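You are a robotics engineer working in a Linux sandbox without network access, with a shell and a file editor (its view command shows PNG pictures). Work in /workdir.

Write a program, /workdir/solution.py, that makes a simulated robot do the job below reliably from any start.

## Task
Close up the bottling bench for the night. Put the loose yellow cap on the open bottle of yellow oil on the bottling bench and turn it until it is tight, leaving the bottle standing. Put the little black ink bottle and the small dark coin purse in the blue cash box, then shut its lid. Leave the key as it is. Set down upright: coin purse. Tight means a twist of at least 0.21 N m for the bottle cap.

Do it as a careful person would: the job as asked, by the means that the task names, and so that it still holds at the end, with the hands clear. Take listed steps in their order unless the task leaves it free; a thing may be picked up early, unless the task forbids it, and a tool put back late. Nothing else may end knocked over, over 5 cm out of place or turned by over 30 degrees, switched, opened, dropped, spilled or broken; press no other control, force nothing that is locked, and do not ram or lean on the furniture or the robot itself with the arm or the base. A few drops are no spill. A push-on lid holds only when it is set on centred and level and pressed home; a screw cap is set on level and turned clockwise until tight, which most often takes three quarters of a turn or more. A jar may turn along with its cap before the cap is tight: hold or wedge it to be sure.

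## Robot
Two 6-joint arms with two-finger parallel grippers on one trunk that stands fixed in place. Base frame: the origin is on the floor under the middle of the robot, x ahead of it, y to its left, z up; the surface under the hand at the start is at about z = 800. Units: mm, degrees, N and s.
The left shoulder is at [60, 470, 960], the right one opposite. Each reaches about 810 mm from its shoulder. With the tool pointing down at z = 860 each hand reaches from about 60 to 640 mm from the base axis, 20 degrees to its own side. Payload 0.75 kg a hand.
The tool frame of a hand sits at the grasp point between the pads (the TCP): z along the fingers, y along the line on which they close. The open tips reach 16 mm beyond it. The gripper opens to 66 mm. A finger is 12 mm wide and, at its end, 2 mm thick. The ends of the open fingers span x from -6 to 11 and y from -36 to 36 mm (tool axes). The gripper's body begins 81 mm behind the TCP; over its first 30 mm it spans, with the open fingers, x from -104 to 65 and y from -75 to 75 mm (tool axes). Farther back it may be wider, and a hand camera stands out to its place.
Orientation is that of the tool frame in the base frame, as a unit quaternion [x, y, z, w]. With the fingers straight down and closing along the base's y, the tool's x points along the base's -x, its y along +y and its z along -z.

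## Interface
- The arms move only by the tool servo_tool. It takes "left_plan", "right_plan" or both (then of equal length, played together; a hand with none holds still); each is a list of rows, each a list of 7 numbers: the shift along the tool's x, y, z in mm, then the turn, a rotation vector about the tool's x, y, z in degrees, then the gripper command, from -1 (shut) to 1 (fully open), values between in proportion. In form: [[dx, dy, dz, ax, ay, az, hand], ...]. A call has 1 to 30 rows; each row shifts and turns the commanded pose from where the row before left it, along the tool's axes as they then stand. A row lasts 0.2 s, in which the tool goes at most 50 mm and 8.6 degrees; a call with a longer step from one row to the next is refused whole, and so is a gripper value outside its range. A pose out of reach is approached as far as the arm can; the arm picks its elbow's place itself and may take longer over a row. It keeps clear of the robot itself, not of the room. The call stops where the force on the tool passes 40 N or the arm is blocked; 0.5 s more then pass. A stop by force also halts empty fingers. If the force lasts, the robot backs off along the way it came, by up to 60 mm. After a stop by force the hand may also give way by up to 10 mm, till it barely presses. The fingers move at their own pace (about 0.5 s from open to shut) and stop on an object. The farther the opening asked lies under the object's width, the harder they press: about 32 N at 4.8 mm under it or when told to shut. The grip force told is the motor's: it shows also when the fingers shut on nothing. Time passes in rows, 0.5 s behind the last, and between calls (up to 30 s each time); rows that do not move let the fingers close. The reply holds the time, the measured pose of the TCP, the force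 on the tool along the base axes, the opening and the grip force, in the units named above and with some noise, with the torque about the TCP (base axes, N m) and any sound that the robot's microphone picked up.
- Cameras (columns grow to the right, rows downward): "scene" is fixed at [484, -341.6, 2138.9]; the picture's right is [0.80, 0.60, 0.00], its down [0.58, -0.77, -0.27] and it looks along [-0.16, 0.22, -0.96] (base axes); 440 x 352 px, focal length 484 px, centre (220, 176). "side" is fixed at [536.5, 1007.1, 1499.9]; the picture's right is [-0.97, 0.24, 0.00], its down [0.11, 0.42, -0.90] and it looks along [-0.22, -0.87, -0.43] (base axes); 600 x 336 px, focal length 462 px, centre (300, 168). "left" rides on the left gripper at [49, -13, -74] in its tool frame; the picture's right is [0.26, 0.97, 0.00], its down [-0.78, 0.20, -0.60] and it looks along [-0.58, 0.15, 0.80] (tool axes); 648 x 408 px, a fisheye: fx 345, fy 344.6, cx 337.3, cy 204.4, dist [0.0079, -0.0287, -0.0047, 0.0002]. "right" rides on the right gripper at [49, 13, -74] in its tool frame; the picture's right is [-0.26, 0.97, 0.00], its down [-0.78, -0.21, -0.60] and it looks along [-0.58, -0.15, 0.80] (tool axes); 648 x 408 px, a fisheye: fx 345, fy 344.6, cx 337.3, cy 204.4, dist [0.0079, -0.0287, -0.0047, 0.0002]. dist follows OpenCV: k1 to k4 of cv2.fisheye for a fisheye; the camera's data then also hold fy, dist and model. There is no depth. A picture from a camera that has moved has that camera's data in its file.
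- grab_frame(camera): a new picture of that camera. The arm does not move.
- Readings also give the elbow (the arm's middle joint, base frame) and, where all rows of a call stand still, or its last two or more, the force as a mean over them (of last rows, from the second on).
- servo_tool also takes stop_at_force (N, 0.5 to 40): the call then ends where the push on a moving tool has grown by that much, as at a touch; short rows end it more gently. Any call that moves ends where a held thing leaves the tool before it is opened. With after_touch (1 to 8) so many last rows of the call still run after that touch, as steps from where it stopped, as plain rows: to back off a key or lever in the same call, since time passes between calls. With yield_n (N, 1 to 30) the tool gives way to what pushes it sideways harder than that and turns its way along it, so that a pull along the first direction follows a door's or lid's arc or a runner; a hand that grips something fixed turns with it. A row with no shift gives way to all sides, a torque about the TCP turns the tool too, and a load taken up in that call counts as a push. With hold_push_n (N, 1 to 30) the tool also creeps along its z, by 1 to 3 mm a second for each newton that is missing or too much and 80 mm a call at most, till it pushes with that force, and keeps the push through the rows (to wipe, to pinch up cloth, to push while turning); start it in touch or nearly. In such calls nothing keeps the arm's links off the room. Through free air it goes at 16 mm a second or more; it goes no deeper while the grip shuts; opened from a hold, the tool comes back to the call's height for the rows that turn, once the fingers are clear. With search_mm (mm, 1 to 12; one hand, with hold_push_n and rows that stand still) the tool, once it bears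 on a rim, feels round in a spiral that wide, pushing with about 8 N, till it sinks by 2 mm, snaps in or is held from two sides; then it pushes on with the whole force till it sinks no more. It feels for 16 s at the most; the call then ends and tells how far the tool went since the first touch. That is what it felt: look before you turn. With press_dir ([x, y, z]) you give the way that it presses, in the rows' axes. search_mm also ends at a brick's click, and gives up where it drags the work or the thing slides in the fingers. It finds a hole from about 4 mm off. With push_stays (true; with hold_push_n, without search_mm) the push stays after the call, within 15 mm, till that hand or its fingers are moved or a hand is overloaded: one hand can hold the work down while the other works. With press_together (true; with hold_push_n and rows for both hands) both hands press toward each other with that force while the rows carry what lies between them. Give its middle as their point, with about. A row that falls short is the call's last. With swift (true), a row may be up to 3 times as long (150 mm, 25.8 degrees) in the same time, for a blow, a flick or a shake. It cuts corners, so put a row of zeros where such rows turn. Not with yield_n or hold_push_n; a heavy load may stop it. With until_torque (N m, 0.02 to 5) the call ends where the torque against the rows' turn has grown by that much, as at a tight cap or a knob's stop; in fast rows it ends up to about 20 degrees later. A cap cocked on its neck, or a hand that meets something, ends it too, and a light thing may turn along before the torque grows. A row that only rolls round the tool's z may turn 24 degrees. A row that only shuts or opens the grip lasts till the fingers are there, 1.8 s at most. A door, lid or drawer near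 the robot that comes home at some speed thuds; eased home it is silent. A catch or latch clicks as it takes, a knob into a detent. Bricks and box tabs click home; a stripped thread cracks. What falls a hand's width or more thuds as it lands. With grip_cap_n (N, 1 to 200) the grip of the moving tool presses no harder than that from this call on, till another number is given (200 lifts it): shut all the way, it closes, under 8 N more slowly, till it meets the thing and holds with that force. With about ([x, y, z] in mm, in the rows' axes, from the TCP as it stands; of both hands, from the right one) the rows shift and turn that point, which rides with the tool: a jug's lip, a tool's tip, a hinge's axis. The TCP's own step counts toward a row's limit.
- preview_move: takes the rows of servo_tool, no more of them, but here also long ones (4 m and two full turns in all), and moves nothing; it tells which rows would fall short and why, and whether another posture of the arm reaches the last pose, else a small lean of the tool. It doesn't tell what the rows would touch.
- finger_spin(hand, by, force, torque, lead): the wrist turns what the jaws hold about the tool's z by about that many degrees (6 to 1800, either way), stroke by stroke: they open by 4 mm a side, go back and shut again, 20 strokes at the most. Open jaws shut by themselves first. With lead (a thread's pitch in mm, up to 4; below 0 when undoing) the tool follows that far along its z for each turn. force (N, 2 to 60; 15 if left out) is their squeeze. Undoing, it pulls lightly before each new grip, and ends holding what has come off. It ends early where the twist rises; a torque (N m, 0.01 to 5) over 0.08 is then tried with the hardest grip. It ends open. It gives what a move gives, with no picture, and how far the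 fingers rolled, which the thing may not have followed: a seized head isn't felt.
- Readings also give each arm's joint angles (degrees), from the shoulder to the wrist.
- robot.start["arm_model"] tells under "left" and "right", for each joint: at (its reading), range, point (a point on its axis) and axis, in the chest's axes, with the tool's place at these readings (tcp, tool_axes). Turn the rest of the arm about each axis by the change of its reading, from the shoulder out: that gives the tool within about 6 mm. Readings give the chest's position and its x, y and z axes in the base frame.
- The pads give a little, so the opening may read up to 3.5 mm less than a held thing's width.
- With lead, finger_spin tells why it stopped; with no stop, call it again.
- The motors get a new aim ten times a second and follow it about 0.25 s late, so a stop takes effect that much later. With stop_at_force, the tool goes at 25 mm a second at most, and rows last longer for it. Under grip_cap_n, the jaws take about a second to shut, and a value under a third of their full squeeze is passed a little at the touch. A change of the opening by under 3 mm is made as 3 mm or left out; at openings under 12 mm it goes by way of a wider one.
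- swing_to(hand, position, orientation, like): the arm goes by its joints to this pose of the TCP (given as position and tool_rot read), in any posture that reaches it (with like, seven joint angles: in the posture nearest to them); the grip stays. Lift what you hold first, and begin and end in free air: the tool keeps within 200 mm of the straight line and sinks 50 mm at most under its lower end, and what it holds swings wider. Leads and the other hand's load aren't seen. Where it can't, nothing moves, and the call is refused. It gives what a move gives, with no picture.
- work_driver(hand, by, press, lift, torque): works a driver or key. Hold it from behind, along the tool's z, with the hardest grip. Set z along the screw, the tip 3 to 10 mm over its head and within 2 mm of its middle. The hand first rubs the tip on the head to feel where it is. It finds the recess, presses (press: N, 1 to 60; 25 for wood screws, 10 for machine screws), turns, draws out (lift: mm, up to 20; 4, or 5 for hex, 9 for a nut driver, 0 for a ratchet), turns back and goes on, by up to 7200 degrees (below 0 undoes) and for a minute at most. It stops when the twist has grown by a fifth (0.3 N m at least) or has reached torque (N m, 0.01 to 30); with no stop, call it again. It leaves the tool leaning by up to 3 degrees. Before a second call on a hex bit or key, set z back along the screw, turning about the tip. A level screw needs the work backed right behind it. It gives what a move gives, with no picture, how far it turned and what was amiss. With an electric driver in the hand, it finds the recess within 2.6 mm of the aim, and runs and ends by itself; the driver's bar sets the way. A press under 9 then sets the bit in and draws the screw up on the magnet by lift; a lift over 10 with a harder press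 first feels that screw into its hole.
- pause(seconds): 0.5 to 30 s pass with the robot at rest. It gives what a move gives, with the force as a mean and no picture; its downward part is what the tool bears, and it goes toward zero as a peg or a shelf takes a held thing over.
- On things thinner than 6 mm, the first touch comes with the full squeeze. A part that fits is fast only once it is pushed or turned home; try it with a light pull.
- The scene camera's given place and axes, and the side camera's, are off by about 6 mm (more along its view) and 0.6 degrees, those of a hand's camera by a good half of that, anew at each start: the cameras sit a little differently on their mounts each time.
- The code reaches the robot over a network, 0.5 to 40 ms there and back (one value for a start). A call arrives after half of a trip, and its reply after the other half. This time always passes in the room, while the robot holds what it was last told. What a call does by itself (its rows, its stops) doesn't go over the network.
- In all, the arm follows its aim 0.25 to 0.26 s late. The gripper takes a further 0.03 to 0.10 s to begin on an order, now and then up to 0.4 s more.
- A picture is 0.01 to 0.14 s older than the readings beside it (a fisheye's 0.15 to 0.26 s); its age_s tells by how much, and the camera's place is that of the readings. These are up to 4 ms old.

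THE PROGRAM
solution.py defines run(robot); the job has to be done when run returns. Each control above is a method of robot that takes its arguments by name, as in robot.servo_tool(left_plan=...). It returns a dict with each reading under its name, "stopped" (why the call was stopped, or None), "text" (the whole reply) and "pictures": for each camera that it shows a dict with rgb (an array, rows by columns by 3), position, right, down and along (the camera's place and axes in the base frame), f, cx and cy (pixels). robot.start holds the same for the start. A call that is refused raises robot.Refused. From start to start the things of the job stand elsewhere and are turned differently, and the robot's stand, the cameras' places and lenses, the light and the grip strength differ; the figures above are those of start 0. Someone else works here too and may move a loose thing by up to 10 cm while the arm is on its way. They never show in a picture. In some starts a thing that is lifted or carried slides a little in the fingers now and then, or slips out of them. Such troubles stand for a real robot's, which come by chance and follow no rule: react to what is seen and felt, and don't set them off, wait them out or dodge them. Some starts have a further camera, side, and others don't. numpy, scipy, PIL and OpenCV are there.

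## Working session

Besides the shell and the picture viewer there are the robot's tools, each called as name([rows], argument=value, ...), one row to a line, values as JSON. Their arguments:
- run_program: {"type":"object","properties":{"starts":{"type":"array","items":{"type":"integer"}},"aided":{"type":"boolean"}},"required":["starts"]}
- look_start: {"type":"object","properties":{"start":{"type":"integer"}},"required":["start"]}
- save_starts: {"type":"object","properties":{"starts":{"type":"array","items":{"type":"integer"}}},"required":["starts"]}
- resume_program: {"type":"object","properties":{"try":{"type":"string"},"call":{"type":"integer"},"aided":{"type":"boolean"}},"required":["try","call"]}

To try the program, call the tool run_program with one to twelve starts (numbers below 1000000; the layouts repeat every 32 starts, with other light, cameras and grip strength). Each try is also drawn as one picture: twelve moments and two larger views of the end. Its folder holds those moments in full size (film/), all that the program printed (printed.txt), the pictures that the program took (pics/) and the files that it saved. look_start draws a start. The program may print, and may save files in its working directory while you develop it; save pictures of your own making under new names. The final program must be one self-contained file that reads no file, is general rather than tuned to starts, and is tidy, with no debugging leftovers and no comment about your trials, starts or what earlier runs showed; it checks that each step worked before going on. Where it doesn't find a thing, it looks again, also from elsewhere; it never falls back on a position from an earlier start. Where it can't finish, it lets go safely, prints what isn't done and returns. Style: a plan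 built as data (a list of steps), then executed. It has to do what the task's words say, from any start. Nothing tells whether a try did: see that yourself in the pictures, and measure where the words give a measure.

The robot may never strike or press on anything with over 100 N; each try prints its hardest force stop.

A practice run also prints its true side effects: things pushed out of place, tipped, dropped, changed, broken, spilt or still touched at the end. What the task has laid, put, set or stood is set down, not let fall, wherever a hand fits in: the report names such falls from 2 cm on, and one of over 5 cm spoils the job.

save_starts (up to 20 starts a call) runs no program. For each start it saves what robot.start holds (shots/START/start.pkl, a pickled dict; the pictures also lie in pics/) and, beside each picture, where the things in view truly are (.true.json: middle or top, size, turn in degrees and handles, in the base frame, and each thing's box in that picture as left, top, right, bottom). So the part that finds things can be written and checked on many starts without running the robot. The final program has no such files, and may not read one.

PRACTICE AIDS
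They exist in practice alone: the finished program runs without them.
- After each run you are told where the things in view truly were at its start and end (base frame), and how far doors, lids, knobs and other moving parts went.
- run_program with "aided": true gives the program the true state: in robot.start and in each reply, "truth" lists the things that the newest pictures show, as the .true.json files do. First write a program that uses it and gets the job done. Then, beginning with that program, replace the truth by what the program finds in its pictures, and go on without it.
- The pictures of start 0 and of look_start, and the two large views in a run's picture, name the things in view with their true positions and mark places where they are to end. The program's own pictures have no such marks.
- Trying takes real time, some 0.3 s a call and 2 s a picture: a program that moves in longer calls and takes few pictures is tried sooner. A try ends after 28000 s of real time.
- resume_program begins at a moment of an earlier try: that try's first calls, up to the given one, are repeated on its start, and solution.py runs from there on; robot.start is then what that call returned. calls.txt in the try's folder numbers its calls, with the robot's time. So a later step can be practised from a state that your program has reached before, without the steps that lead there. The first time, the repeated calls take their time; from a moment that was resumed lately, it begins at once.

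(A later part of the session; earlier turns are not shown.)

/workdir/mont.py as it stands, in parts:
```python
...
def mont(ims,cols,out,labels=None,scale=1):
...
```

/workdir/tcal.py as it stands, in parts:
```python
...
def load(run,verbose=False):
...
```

```bash
cd /workdir && cat parts/p3_map.py parts/p4a.py parts/p5x.py parts/exp2.py parts/exp3.py mkres.py showlog.py mont.py
```

```text
# ---------------------------------------------------------------- self-calibration

Link = namedtuple("Link", "first second rays_first rays_second weights")


class BenchMap:
    """Ties pictures together by the bench's wood, and solves for the cameras and the arms' errors."""

    CELL = 1.5
    VIEW_SPREAD = np.array([0.6, 0.6, 0.6, 0.1, 0.1, 0.1])
    SCENE_SPREAD = np.array([5.0, 5.0, 9.0, 0.45, 0.45, 0.45])

    def __init__(self, scene, chains):
        xs, ys = np.arange(200, 950, self.CELL), np.arange(-750, 750, self.CELL)
        self.grid = np.float32(np.dstack([*np.meshgrid(xs, ys, indexing="ij"), np.full((len(xs), len(ys)), BENCH_Z)]))
        self.scene, self.scene_given = scene, (scene.place, scene.axes)
        self.chains, self.mounts = chains, {}
        self.views, self.links = [scene], []
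        self.flatten(scene)

    def wood(self, view):
        mask = ((abs(view.red) < 0.13) & (abs(view.blue + 0.12) < 0.3) & (view.blue + 3 * view.red > -0.2)
                & (view.bright > -0.85))
        mask = cv2.morphologyEx(np.uint8(mask), cv2.MORPH_CLOSE, np.ones((5, 5), np.uint8))
        return cv2.morphologyEx(mask, cv2.MORPH_OPEN, np.ones((7, 7), np.uint8)) * view.free

    def pixels(self, view):
        """Where each cell of the bench lies in a picture."""
        coarse = cv2.resize(self.grid, None, fx=0.5, fy=0.5, interpolation=cv2.INTER_AREA)
        return cv2.resize(np.float32(view.project(coarse)), self.grid.shape[1::-1], interpolation=cv2.INTER_LINEAR)

    def flatten(self, view):
        """Draw the fine pattern of the wood from above, with the long grain toned down."""
        pixels, height = self.pixels(view), view.place[2] - BENCH_Z
        rim = np.ones((5, 5) if view.chain is None else (9, 9), np.uint8)
        mask = cv2.remap(cv2.erode(self.wood(view), rim, borderValue=0), pixels, None, cv2.INTER_NEAREST)
        mask = np.float32(mask * (norm(self.grid[..., :2] - np.float32(view.place[:2])) < 1.7 * height))
        grey = blur(np.log(view.rgb @ np.float32([0.25, 0.35, 0.4]) + 8), 0.35 * self.CELL * view.focal[0] / height)
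        grey = cv2.remap(grey, pixels, None, cv2.INTER_LINEAR)

        def smooth(image, across, along):
            both = cv2.GaussianBlur(np.dstack([image * mask, mask]), (0, 0), sigmaX=along, sigmaY=across)
            return both[..., 0] / (both[..., 1] + 1e-4)

        fine = np.tanh((smooth(grey, 0.9, 1.3) - smooth(grey, 3.5, 3.5)) / 0.05)
        view.texture = np.tanh(3 * (fine - 0.75 * smooth(fine, 0.1, 7.0))) * mask
        view.covered, view.flattened_at = mask, (view.place, view.axes)

    def match(self, first, second, reach, half):
        """Patches of wood that both pictures show, each weighted by how sharply it matches."""
        span = int(np.ceil(reach / self.CELL))
        edge, found = half + span, []
        shared = cv2.blur(first.covered * second.covered, (2 * half + 1, 2 * half + 1))
        for i, j in itertools.product(*(range(edge, size - edge, 20) for size in shared.shape)):
            if shared[i, j] < 0.5:
                continue
            inner = np.s_[i - half:i + half + 1, j - half:j + half + 1]
            patch, window = first.texture[inner], second.texture[i - edge:i + edge + 1, j - edge:j + edge + 1]
            energy = np.maximum(cv2.matchTemplate(window ** 2, first.covered[inner], cv2.TM_CCORR), 0)
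            score = cv2.matchTemplate(window, patch, cv2.TM_CCORR) / np.sqrt((energy + 1) * ((patch ** 2).sum() + 1))
            k, m = np.unravel_index(score.argmax(), score.shape)
            if score[k, m] < 0.4 or not (0 < k < 2 * span and 0 < m < 2 * span):
                continue
            top = np.float64(score[k - 1:k + 2, m - 1:m + 2])
            cross = (top[0, 2] + top[2, 0] - top[0, 0] - top[2, 2]) / 4
            bend = np.array([[2 * top[1, 1] - top[0, 1] - top[2, 1], cross],
                             [cross, 2 * top[1, 1] - top[1, 0] - top[1, 2]]])
            sharpness, directions = np.linalg.eigh(bend)
            if sharpness[0] < 0.004:
                continue
            fine = np.linalg.solve(bend, [top[2, 1] - top[0, 1], top[1, 2] - top[1, 0]]) / 2
            shift = np.r_[(np.array([k, m]) - span + np.clip(fine, -1, 1)) * self.CELL, 0]
            found.append(((self.grid[i, j] - first.flattened_at[0]) @ first.flattened_at[1],
                          (self.grid[i, j] + shift - second.flattened_at[0]) @ second.flattened_at[1],
                          (directions * np.sqrt(sharpness / 0.2)).T / (0.25 + 0.8 * (1 - top[1, 1]))))
        return [Link(first, second, *map(np.array, zip(*found)))] if len(found) >= 4 else []

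    @staticmethod
    def misfit(link):
        """Weighted gaps on the bench between a link's matched rays, and their derivative by the two poses."""
        spots, slopes = [], []
        for view, rays, sign in ((link.first, link.rays_first, 1), (link.second, link.rays_second, -1)):
            rays = rays @ view.axes.T
            rays = rays * (BENCH_Z - view.place[2]) / rays[:, 2:]
            by_shift = np.concatenate([np.tile(np.eye(2), (len(rays), 1, 1)), -rays[:, :2, None] / rays[:, 2:, None]], 2)
            spots.append((view.place + rays)[:, :2])
            slopes += [sign * by_shift, sign * np.radians(np.cross(rays[:, None], by_shift))]
        gaps, slope = spots[0] - spots[1], np.concatenate(slopes, 2)
        # Gaps count relative to the cameras' height, or shrinking the whole map would pass for a better fit.
        slope[:, :, [2, 8]] -= gaps[..., None] / (link.first.place[2] + link.second.place[2] - 2 * BENCH_Z)
        return (link.weights @ gaps[..., None])[..., 0], link.weights @ slope

    def adjust(self, views, chains, links, scales):
        """Move these views and arms' errors to fit the links; outliers are cut ever finer by the scales."""
        sizes = [6] * len(views) + [len(Chain.SPREAD)] * len(chains)
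        slots = dict(zip(views + chains, np.split(np.arange(sum(sizes)), np.cumsum(sizes))))
        for scale in scales:
            normal, pull = np.zeros((sum(sizes), sum(sizes))), np.zeros(sum(sizes))

            def add(errors, *blocks):
                blocks = [(slots[owner], slope) for owner, slope in blocks if owner in slots]
                index, slope = np.concatenate([b[0] for b in blocks]), np.hstack([b[1] for b in blocks])
                normal[np.ix_(index, index)] += slope.T @ slope
                pull[index] += slope.T @ errors

            for chain in chains:
                add(chain.error / Chain.SPREAD, (chain, np.diag(1 / Chain.SPREAD)))
                if chain in self.mounts:
                    mount, certainty = self.mounts[chain]
                    root = np.linalg.cholesky(certainty).T
                    add(root @ (chain.error[Chain.MOUNT] - mount), (chain, root @ np.eye(len(chain.error))[Chain.MOUNT]))
            for view in views:
                if view.chain is None:
                    (place, axes), slope, spread = self.scene_given, np.eye(6), self.SCENE_SPREAD
                else:
                    (place, axes, slope), spread = view.chain.camera(view), self.VIEW_SPREAD
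                add(np.r_[view.place - place, rotvec(view.axes @ axes.T)] / spread,
                    (view, np.diag(1 / spread)), (view.chain, -slope / spread[:, None]))
            for link in links:
                gaps, slope = self.misfit(link)
                trust = 1 / (1 + (gaps ** 2).sum(1) / scale ** 2)
                slope = (slope * trust[:, None, None]).reshape(-1, 12)
                add((gaps * trust[:, None]).ravel(), (link.first, slope[:, :6]), (link.second, slope[:, 6:]))
            step = -np.linalg.solve(normal, pull)
            for view in views:
                view.place, view.axes = view.place + step[slots[view][:3]], rot(step[slots[view][3:]]) @ view.axes
            for chain in chains:
                chain.error = chain.error + step[slots[chain]]

    def neighbours(self, view, count):
        others = [other for other in self.views if other is not view]
        return sorted(others, key=lambda other: -(other.covered[::4, ::4] * view.covered[::4, ::4]).sum())[:count]

    def agreement(self, links):
        """How many of the links' patches agree with the poses, and what share of all that is."""
        good = np.concatenate([norm(self.misfit(link)[0]) < 2.5 for link in links] + [[False]])
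        return good.sum(), good.mean()

    def calibrate(self, views):
        """Take in one arm's pictures from a round over the bench; tells whether they agree."""
        chain, earlier = views[0].chain, self.links
        self.views += views
        for reach, half, scales in ((54, 26, (60, 40, 25, 15, 10, 6, 4)), (18, 20, (20, 12, 8, 5, 3, 2)),
                                    (6, 16, (5, 3, 2, 1.5)), (4.5, 16, (2, 1.5, 1.5))):
            for view in [self.scene] + views:
                self.flatten(view)
            pairs = {frozenset((view, other)): (view, other)
                     for view in views for other in self.neighbours(view, 3) + [self.scene]}
            links = [link for pair in pairs.values() for link in self.match(*pair, reach, half)]
            self.links = earlier + links
            self.adjust(self.views, self.chains, self.links, scales)
        count, share = self.agreement(links)
        return count > 150 and share > 0.6 and (abs(chain.error) < 5 * Chain.SPREAD).all()

    def locate(self, view, learn):
        """Refine one picture's pose on the wood; with learn, keep it and refine its arm's errors too."""
        self.flatten(view)
        links = [link for other in self.neighbours(view, 3) for link in self.match(view, other, 7.5, 16)]
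        modelled = view.place, view.axes
        self.adjust([view], [], links, (8, 4, 2, 1.5))
        count, share = self.agreement(links)
        if count < 20 or share < 0.5:
            view.place, view.axes = modelled
        elif learn and len(self.views) < 40:
            self.views, self.links = self.views + [view], self.links + links
            self.adjust(self.views, self.chains, self.links, (1.5, 1.5))


# ---------------------------------------------------------------- outlines

def rings(*circles, count=40):
    """Points on level circles, each given as (radius, height)."""
    angles = np.linspace(0, 2 * np.pi, count, endpoint=False)
    return np.vstack([np.column_stack([r * np.cos(angles), r * np.sin(angles), np.full(count, z)]) for r, z in circles])


def rounded_box(low, high, radius):
    """Points on the corners of a box with rounded edges."""
    spokes = lattice([0, 1], [0, 1], [0, 1])[1:]
    middle, half = (np.array(high) + low) / 2, (np.array(high) - low) / 2
    corner = half - radius + radius * spokes / norm(spokes)[:, None]
    return np.vstack([middle + corner * signs for signs in lattice([-1, 1], [-1, 1], [-1, 1])])


def colour_mask(view, colour):
    red, blue, bright = view.red, view.blue, view.bright
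    if colour == "yellow":
        return (blue < -0.4) & (red > 0.01) & (bright > -1.1)
    if colour == "oil":
        return (blue + 3 * red < -0.17) & (blue < -0.08) & (abs(red) < 0.13) & (bright > -0.9)
    if colour == "blue":
        return (blue - red > 0.6) & (blue > 0.42)
    return (bright < -0.85) & (blue - red < 0.5) & (red > -0.2)


def edge_image(view, colour):
    """An image whose values rise from a thing of this colour to what surrounds it."""
    red, green, blue = np.moveaxis(view.rgb, 2, 0)
    if colour == "yellow":
        return blue - 0.6 * red - 0.1 * green
    if colour == "oil":
        return blue - 0.95 * green
    if colour == "blue":
        return 1.2 * red - blue
    return np.maximum(green, 2 * blue - red)


def trace_outline(view, parts):
    """Evenly spread spots on the visible outline of convex parts: two corner indices and a share each."""
    points, polygons = np.vstack(parts), [view.polygon(part) for part in parts]
    spacing = max(2.0, sum(cv2.arcLength(polygon, True) for polygon in polygons) / 160)
    spots, offset = [], 0
    for part, own in zip(parts, polygons):
        first = view.hull(part) + offset
        second, offset = np.roll(first, -1), offset + len(part)
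        ends = np.r_[0, np.cumsum(norm(view.project(points[second]) - view.project(points[first])) + 1e-6)]
        where = np.interp(np.arange(spacing / 2, ends[-1], spacing), ends, np.arange(len(ends)))
        first, second, share = first[np.int32(where)], second[np.int32(where)], where % 1
        pixels = view.project(points[first] + (points[second] - points[first]) * share[:, None])
        spots += [spot for *spot, pixel in zip(first, second, share, pixels)
                  if all(cv2.pointPolygonTest(other, tuple(pixel), True) < -2 for other in polygons if other is not own)]
    return [np.array(column) for column in zip(*spots)]


def fit_outline(views, colour, build, spread, reaches):
    """Values for which the outline of build(values), a list of convex parts, lies on the pictures' edges.

    Also gives the share of the visible outline that found its edge.
    """
    values, support = np.zeros(len(spread)), 0.0
    images = [edge_image(view, colour) for view in views]
    for reach in reaches:
        parts, sightings = build(values), []
        points = np.vstack(parts)
        for view, image in zip(views, images):
            outline = trace_outline(view, parts) if view.is_free(view.project(points)).any() else []
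            if not outline:
                continue
            first, second, share = outline
            tangents = points[second] - points[first]
            pixels, normals = edge_normals(view, points[first] + tangents * share[:, None], tangents)
            span = np.clip(round(reach * view.focal[0] / norm(points.mean(0) - view.place)), 2, 30)
            offsets, rises = find_edges(image, pixels, normals, span)
            found = pixels + normals * offsets[:, None]
            visible = view.is_free(pixels) & view.is_free(found - 2 * normals) & view.is_free(found + 2 * normals)
            weights = visible * np.clip((rises - 3) / 12, 0, 1) * 2 / max(span, 3)
            sightings.append((view, first, second, share[:, None], found, normals * weights[:, None], visible))
        if not sightings:
            break

        def misfit(guess):
            moved = np.vstack(build(guess))
            return np.concatenate([((view.project(moved[a] + (moved[b] - moved[a]) * share) - found) * normals).sum(1)
                                   for view, a, b, share, found, normals, _ in sightings])

        values = robust_fit(misfit, values, np.array(spread, float), 1.2)[0]
        strong = np.concatenate([norm(sighting[5]) > 0 for sighting in sightings])
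        support = (strong & (abs(misfit(values)) < 1)).sum() / max(sum(s[6].sum() for s in sightings), 10)
    return values, support


import pickle, time
LOG=[]
def log(*a):
    with open('log.txt','a') as f: print(*[np.round(x,2) if isinstance(x,(np.ndarray,float)) else x for x in a],file=f)
np.set_printoptions(suppress=True,linewidth=200)
def tool_axes(yaw, lean=0.0):
    return rot([0, 0, yaw]) @ np.diag([-1.0, 1.0, -1.0]) @ rot([0, -lean, 0])
class Arm:
    def __init__(s,robot,side,start=None):
        s.robot=robot; s.side=side; s.r=robot.start; s.chain=Chain(start or robot.start,side); s.grip=1.0; s.aim=s.read()
    def get(s,n): return s.r[f'{s.side}_{n}']
    def read(s): return np.array(s.get('position'),float),Rotation.from_quat(s.get('tool_rot')).as_matrix()
    def joints(s): return s.chain.inverse(*s.read())[0]
    def tool(s): return s.chain.true_tool(s.joints())
    def send(s,rows,**kw):
        for i in range(0,len(rows),30):
            rr=[[float(x) for x in r] for r in rows[i:i+30]]
            s.r=s.robot.servo_tool(**{s.side+'_plan':rr},**kw)
            for r in rr: s.aim=s.aim[0]+s.aim[1]@r[:3],s.aim[1]@rot(r[3:6]); s.grip=r[6]
            if s.r['stopped']: log('STOPPED',s.r['stopped']); s.aim=s.read(); break
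    def through(s,qs,rest=1,**kw):
        p,R=s.aim; rows=[]
        for q in qs:
            p1,R1=s.chain.forward(q)[:2]; rows.append([*((p1-p)@R),*rotvec(R.T@R1),s.grip]); p,R=p1,R1
        s.send(rows+[[0]*6+[s.grip]]*rest,**kw)
    def go(s,p,R,step=30,trim=0,**kw):
        q1=s.chain.motor_angles(np.array(p,float),R)+trim; p1,R1=s.chain.forward(q1)[:2]; p0,R0=s.aim; w=rotvec(R0.T@R1)
        n=int(max(1,np.ceil(norm(p1-p0)/step),np.ceil(norm(w)/8)))
        s.through([s.chain.inverse(p0+(p1-p0)*k/n,R0@rot(w*k/n))[0] for k in range(1,n+1)],**kw)
    def fingers(s,w): s.grip=w/33-1; s.send([[0]*6+[s.grip]]*2)
    def look(s,tag=''):
        r=s.robot.grab_frame(camera=s.side); P=r['pictures'][s.side]; v=View(P); s.truth=r.get('truth')
        LOG.append(dict(tag=tag,cam=s.side,pic=P,r={k:x for k,x in s.r.items() if k!='pictures'},truth=s.truth))
        v.ride_on(s.chain,s.joints(),*s.read(),s.get('grip_width')); v.place,v.axes,_=s.chain.camera(v); v.entry=LOG[-1]; return v
    def show(s,tag):
        p,R=s.tool(); log(tag,s.r['clock'],'p',p,'z',R[:,2]*57.3,'yaw',bearing(-R[:,0]),'F',s.get('ft_force'),'T',s.get('ft_torque'),'w',s.get('grip_width'),s.get('finger_force'),[l for l in s.r['text'].split('\n') if not l.startswith(('left_','right_','clock','chest','right joints','left joints'))])
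def scene(robot,cam='scene'):
    r=robot.grab_frame(camera=cam); LOG.append(dict(tag='',cam=cam,pic=r['pictures'][cam],truth=r.get('truth'))); return View(r['pictures'][cam])
def tr(T,n): return [t for t in T if t['name']==n and 'centre' in t and not(n=='bottle cap' and t['centre'][1]>300)][0]
def run(robot):
    try: main(robot)
    finally: pickle.dump(dict(start=robot.start,log=LOG),open('data.pkl','wb'))
def dither(a,q,amp=1.0,n=12):
    a.through([q+(-1)**k*amp*(1-k/n*.85)*np.array([.6,-1,1,1,1,.6]) for k in range(n)]+[q],rest=1)
def settle(a,p,R,n=4,tol=.7):
    q=a.chain.motor_angles(np.array(p,float),R); c=q.copy()
    for i in range(n):
        dither(a,c); e=a.joints()-q; log('  dith',e,a.tool()[0]-p,a.get('ft_force'))
        if norm(a.tool()[0]-p)<tol: break
        c=c-e
    return c-q
def main(robot):
    L,a=Arm(robot,'left'),Arm(robot,'right'); T=robot.start['truth']
    L.go([250,500,1160],tool_axes(0)); a.go([250,-500,1160],tool_axes(0))
    M=BenchMap(scene(robot),[a.chain,L.chain]); V=[]
    for p,yaw in[([330,-420,1150],0),([350,-300,1110],-40),([480,-320,1110],0),([420,-400,1110],70),([350,-300,1110],70),([330,-220,1130],10)]:
        a.go(p,tool_axes(yaw),rest=2); V.append(a.look('cal')); log('plain',a.joints()-a.chain.inverse(*a.aim)[0])
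    M.mounts[a.chain]=fit_mount(V); log(M.calibrate(V),a.chain.error)
    log(robot.preview_move(right_plan=[[-30,0,0,0,0,0,1],[-600,0,0,0,0,0,1]]))
    for p in([400,-330,1100],[500,-350,1050],[330,-400,950]):
        R=tool_axes(0); a.go(p,R); q=a.chain.motor_angles(np.array(p,float),R); c=q.copy()
        for i in range(5):
            e=a.joints()-q; log('  incr',e,a.tool()[0]-p,a.get('ft_force')); c=c-e; a.through([c])
        settle(a,p,R,4,0)
    c0=np.r_[tr(T,'bottle cap')['centre'][:2],800]; R=tool_axes(-30)
    CAP=rings((15.5,0),(15.6,14))
    def capfit(views,c0,re): x,s=fit_outline(views,'yellow',lambda x:[c0+[x[0],x[1],0]+CAP],[10,10],re); log('cap',x,s); return c0+[*x,0]
    c=capfit(V,c0,(10,5,3))
    a.go(c+[0,0,60],R); v=a.look('hover'); M.locate(v,True); c=capfit([v],c,(4,2,1))
    a.fingers(48); a.go(c+[0,0,38],R); t=settle(a,c+[0,0,38],R)
    a.go(c+[0,0,20],R,trim=t,step=6); settle(a,c+[0,0,20],R); v=a.look('at'); M.locate(v,False); capfit([v],c,(3,2,1)); a.show('at')
    a.fingers(0); a.show('shut'); a.look('shut')
    a.go(c+[0,0,290],R); a.show('up'); a.look('up'); scene(robot); log(tr(LOG[-1]['truth']+a.truth,'bottle cap'))
    b=np.r_[tr(T,'oil bottle')['centre'][:2],1024]
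    for off,yaw in(([-50,0,60],0),([-25,0,45],0),([0,0,30],0),([0,-25,45],90),([0,0,30],90)):
        a.go(b+off,tool_axes(yaw)); v=a.look('bottle'); M.locate(v,True); v.entry['pose']=v.place,v.axes; a.show('b')
    pickle.dump((a.chain.error,a.aim),open('state.pkl','wb'))
def run(robot):
    try: main(robot)
    finally: pickle.dump(dict(start=robot.start,log=LOG),open('data.pkl','wb'))
def settle(a,p,R,n=8,tol=.6):
    for i in range(n):
        p1,R1=a.tool(); e=p-p1; log('  settle',e)
        if norm(e[:2])<tol and abs(e[2])<2: break
        a.send([[*(e@a.aim[1]),*rotvec(R1.T@R),a.grip]])
def tt(a,tag):
    a.show(tag); T=a.r['truth']
    log('     ',*[(t['centre'],t['yaw'],t['tilt'],{k:v for k,v in t.items() if k not in('name','centre','yaw','tilt','size','foot_top_z')}) for t in(tr(T,'bottle cap'),tr(T,'oil bottle'))])
def main(robot):
    a=Arm(robot,'right',START); a.chain.error,a.aim=STATE; a.grip=-1; a.look('0')
    R=tool_axes(180); b=np.array([378-2.3,-183+4.5,1024])-2.2*towards(180)
    a.go(b+[0,0,40],R); settle(a,b+[0,0,25],R); tt(a,'above')
    for k in range(5):
        a.send([[0,0,3,0,0,0,-1]]+[[0]*6+[-1]]*2); tt(a,'down')
    a.look('down')
    a.send([[0]*6+[-1]]*8,hold_push_n=6); tt(a,'push'); a.look('push')
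    for k in range(10):
        a.send([[0,0,0,0,0,8,-1]]*4,hold_push_n=10,until_torque=0.3); tt(a,'turn')
    a.look('end'); scene(robot,'side')
import sys,pickle,base64
run=sys.argv[1]
st=pickle.load(open(run+'/data.pkl','rb'))['start']; st={k:v for k,v in st.items() if k!='pictures'}
S=pickle.load(open(run+'/state.pkl','rb'))
print("import base64\nSTART,STATE=pickle.loads(base64.b64decode(%r))"%base64.b64encode(pickle.dumps((st,S))))
import sys,pickle
from mont import *
D=pickle.load(open(sys.argv[1]+'/data.pkl','rb'))
L=[(i,l) for i,l in enumerate(D['log']) if l['tag'] not in('cal','')]
if len(sys.argv)>2: L=eval('L['+sys.argv[2]+']')
mont([l['pic']['rgb'][...,::-1] for i,l in L],3,'v/a.png',[f"{i} {l['tag']}" for i,l in L])
import sys,cv2,numpy as np
def mont(ims,cols,out,labels=None,scale=1):
    ims=[cv2.imread(i) if isinstance(i,str) else i for i in ims]
    if scale!=1: ims=[cv2.resize(i,None,fx=scale,fy=scale,interpolation=cv2.INTER_CUBIC if scale>1 else cv2.INTER_AREA) for i in ims]
    h=max(i.shape[0] for i in ims); w=max(i.shape[1] for i in ims)
    rows=-(-len(ims)//cols)
    M=np.zeros((rows*h,cols*w,3),np.uint8)
    for k,i in enumerate(ims):
        i=i.copy()
        if i.ndim==2: i=cv2.cvtColor(i,cv2.COLOR_GRAY2BGR)
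        if labels: cv2.putText(i,str(labels[k]),(4,16),0,.55,(0,255,255),2)
        M[k//cols*h:k//cols*h+i.shape[0],k%cols*w:k%cols*w+i.shape[1]]=i
    cv2.imwrite(out,M)
if __name__=='__main__':
    cam=sys.argv[1]; ss=sys.argv[4:]
    mont([f'shots/{s}/pics/000_{cam}.png' for s in ss],int(sys.argv[2]),sys.argv[3],ss)
```

```bash
cd /workdir && python3 showlog.py runs/006_start14; ls runs/006_start14 runs/006_start14/film runs/006_start14/pics; cat runs/006_start14/calls.txt | tail -30
```

```text
runs/006_start14:
calls.txt
data.pkl
film
film.png
log.txt
pics
printed.txt
solution.py

runs/006_start14/film:
00_0s.png
01_13s.png
02_28s.png
03_41s.png
04_53s.png
05_67s.png
06_87s.png
07_101s.png
08_116s.png
09_132s.png
10_146s.png
11_163s.png

runs/006_start14/pics:
095_right.json
095_right.png
112_right.json
112_right.png
114_right.json
114_right.png
126_right.json
126_right.png
127_side.json
127_side.png
75 132.9 s grab_frame
76 136.1 s servo_tool
77 136.8 s servo_tool
78 137.6 s servo_tool
79 138.3 s servo_tool
80 139.0 s servo_tool
81 139.7 s servo_tool
82 140.5 s servo_tool
83 141.2 s servo_tool
84 141.9 s servo_tool
85 143.0 s servo_tool
86 144.2 s servo_tool
87 145.3 s servo_tool
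88 146.4 s servo_tool
89 147.5 s servo_tool
90 147.6 s grab_frame
91 149.7 s servo_tool
92 149.8 s grab_frame
93 151.1 s servo_tool
94 152.4 s servo_tool
95 153.8 s servo_tool
96 155.1 s servo_tool
97 156.4 s servo_tool
98 157.8 s servo_tool
99 159.1 s servo_tool
100 160.4 s servo_tool
101 161.8 s servo_tool
102 163.1 s servo_tool
103 163.1 s grab_frame
104 163.2 s grab_frame
```

View /workdir/v/a.png

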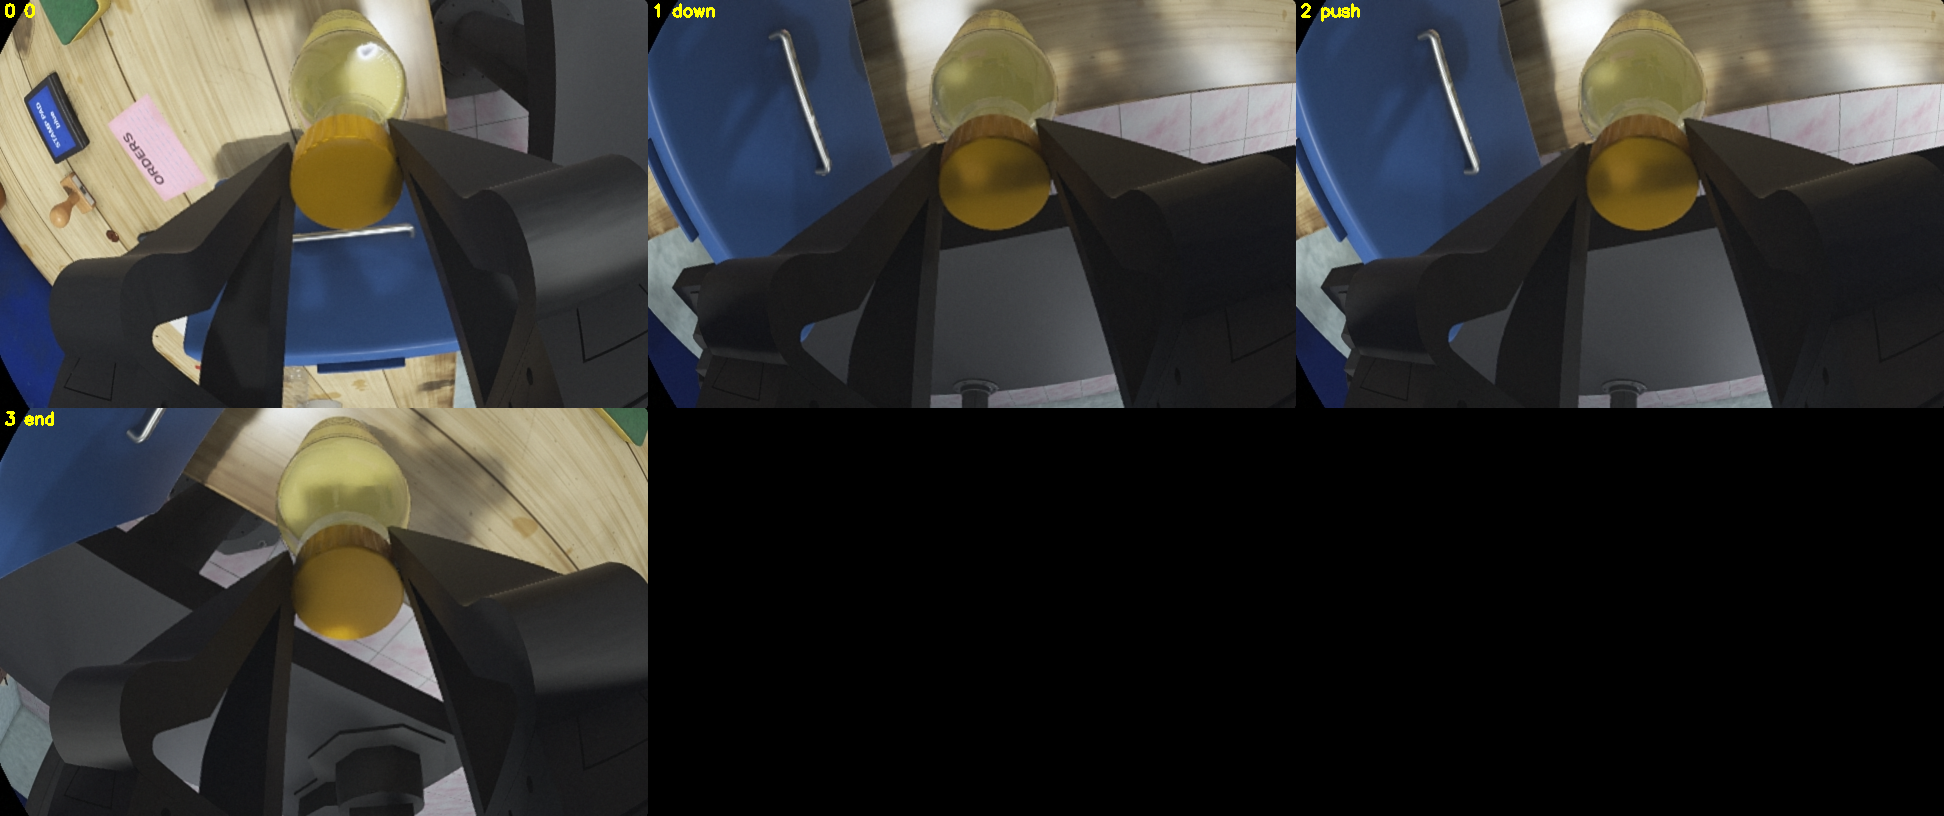

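```bash
cd /workdir && python3 - <<'E'
import pickle,cv2,numpy as np
from mont import mont
D=pickle.load(open('runs/005_start14/data.pkl','rb'))
L=[l for l in D['log'] if l['tag'] in('bottle','up','cal')]
print([l['tag'] for l in L])
mont([l['pic']['rgb'][...,::-1] for l in L],3,'v/a.png',[l['tag'] for l in L])
D=pickle.load(open('runs/006_start14/data.pkl','rb'))
for t in D['log'][-1]['truth']: print(t)
E
```

```text
['cal', 'cal', 'cal', 'cal', 'cal', 'cal', 'up', 'bottle', 'bottle', 'bottle', 'bottle', 'bottle']
{'name': 'oil bottle', 'centre': [384.0, -180.0, 913.0], 'size': [63.0, 60.0, 224.0], 'yaw': -147.0, 'tilt': 2, 'foot_top_z': [799.0, 1027.0]}
{'name': 'coin purse', 'centre': [307.0, 230.0, 832.0], 'size': [70.0, 26.0, 65.0], 'yaw': -96.0, 'tilt': 0, 'foot_top_z': [800.0, 865.0]}
{'name': 'cash box', 'top': [416.0, 22.0, 804.0], 'size': [244.0, 162.0], 'yaw': 172.0}
{'name': 'ink bottle', 'centre': [500.0, 230.0, 824.0], 'size': [27.0, 27.0, 48.0], 'yaw': -90.0, 'tilt': 0, 'foot_top_z': [800.0, 848.0]}
{'name': 'cash box lid', 'centre': [405.0, -64.0, 945.0], 'handles': [[410.0, -27.0, 1025.0]], 'moves': 'turns', 'axis': [0.99, -0.13, 0.0], 'pivot': [405.0, -63.0, 855.0], 'now': 76.0, 'shut_open': [0.0, 105.0]}
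{'name': 'bottle cap', 'centre': [382.0, -184.0, 1024.0], 'size': [31.0, 31.0, 15.0], 'yaw': 178.0, 'tilt': 2, 'foot_top_z': [1016.0, 1032.0]}
{'name': 'cash box', 'centre': [416.0, 21.0, 829.0], 'size': [250.0, 177.0, 58.0], 'yaw': 172.0, 'tilt': 0, 'foot_top_z': [800.0, 858.0]}
{'name': 'index card', 'centre': [620.0, -130.0, 800.0], 'size': [127.0, 76.0, 0.0], 'yaw': -81.0, 'tilt': 0, 'foot_top_z': [800.0, 800.0]}
{'name': 'plus key', 'centre': [592.0, -6.0, 817.0], 'handles': [[592.0, -6.0, 819.0]], 'moves': 'slides', 'axis': [0.0, 0.0, -1.0], 'now': -0.0, 'shut_open': [0.0, 2.0]}
{'name': 'cash box key', 'centre': [424.0, 110.0, 830.0], 'handles': [[430.0, 130.0, 832.0]], 'moves': 'turns', 'axis': [-0.13, -0.99, 0.0], 'pivot': [427.0, 105.0, 832.0], 'now': 90.0, 'shut_open': [0.0, 90.0]}
{'name': 'equals key', 'centre': [592.0, 18.0, 817.0], 'handles': [[592.0, 18.0, 819.0]], 'moves': 'slides', 'axis': [0.0, 0.0, -1.0], 'now': -0.0, 'shut_open': [0.0, 2.0]}
{'name': 'minus key', 'centre': [615.0, -6.0, 817.0], 'handles': [[615.0, -6.0, 819.0]], 'moves': 'slides', 'axis': [0.0, 0.0, -1.0], 'now': -0.0, 'shut_open': [0.0, 2.0]}
{'name': 'sponge', 'centre': [630.0, -350.0, 816.0], 'corners': [[669.0, -388.0, 803.0], [650.0, -300.0, 803.0], [591.0, -312.0, 803.0], [610.0, -400.0, 829.0]], 'top_z': 832.0}
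{'name': '0 key', 'centre': [592.0, 42.0, 817.0], 'handles': [[592.0, 42.0, 819.0]], 'moves': 'slides', 'axis': [0.0, 0.0, -1.0], 'now': -0.0, 'shut_open': [0.0, 2.0]}
{'name': '3 key', 'centre': [615.0, 18.0, 817.0], 'handles': [[615.0, 18.0, 819.0]], 'moves': 'slides', 'axis': [0.0, 0.0, -1.0], 'now': -0.0, 'shut_open': [0.0, 2.0]}
{'name': 'times key', 'centre': [639.0, -6.0, 817.0], 'handles': [[639.0, -6.0, 819.0]], 'moves': 'slides', 'axis': [0.0, 0.0, -1.0], 'now': -0.0, 'shut_open': [0.0, 2.0]}
```

View /workdir/v/a.png

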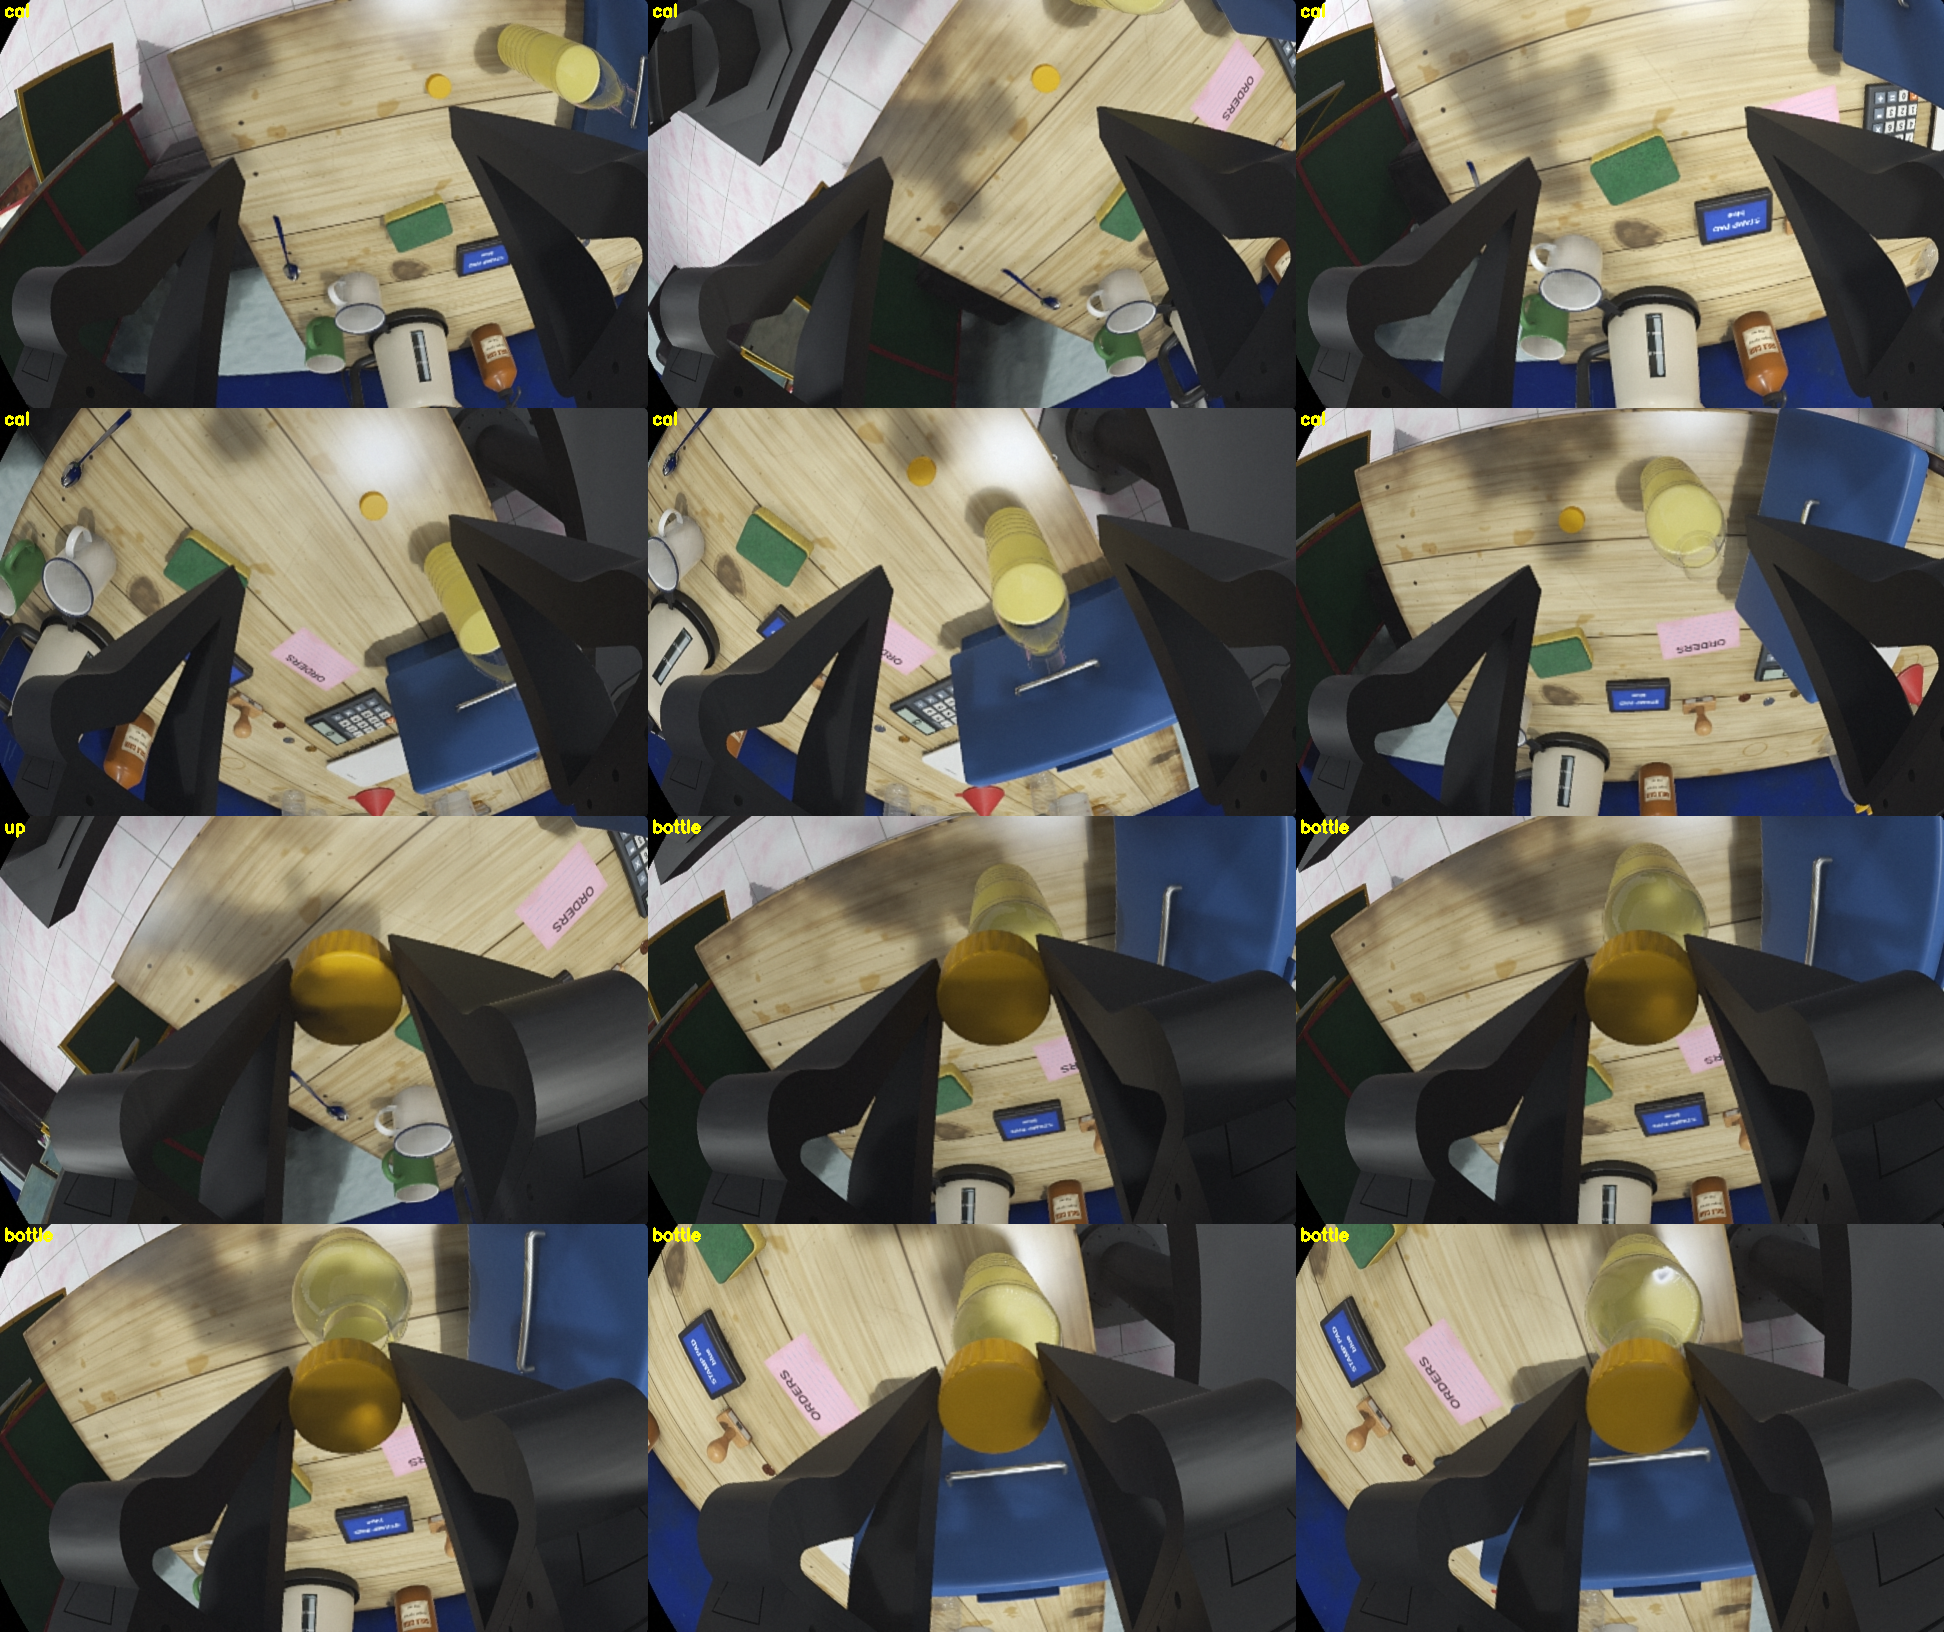

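```bash
cd /workdir && python3 - <<'E'
import pickle,cv2,numpy as np
from mont import mont
D=pickle.load(open('runs/005_start14/data.pkl','rb'))
L=[l['pic']['rgb'][...,::-1] for l in D['log'] if l['tag'] in('bottle','up','cal')]
D6=pickle.load(open('runs/006_start14/data.pkl','rb'))
M=[l['pic']['rgb'][...,::-1] for l in D6['log']]
def c(i,x,y): 
    a=i[max(y-75,0):y+75,x-75:x+75].astype(np.float32)
    a=cv2.resize(a,None,fx=4,fy=4,interpolation=cv2.INTER_CUBIC)
    return np.clip(a+1.5*(a-cv2.GaussianBlur(a,(0,0),12)),0,255).astype(np.uint8)
mont([c(L[4],385,215),c(L[5],395,120),c(L[9],355,75),c(L[0],572,75),c(M[1],345,90),c(M[3],345,90)],3,'v/a.png')
E
```

```text
(no output)
```

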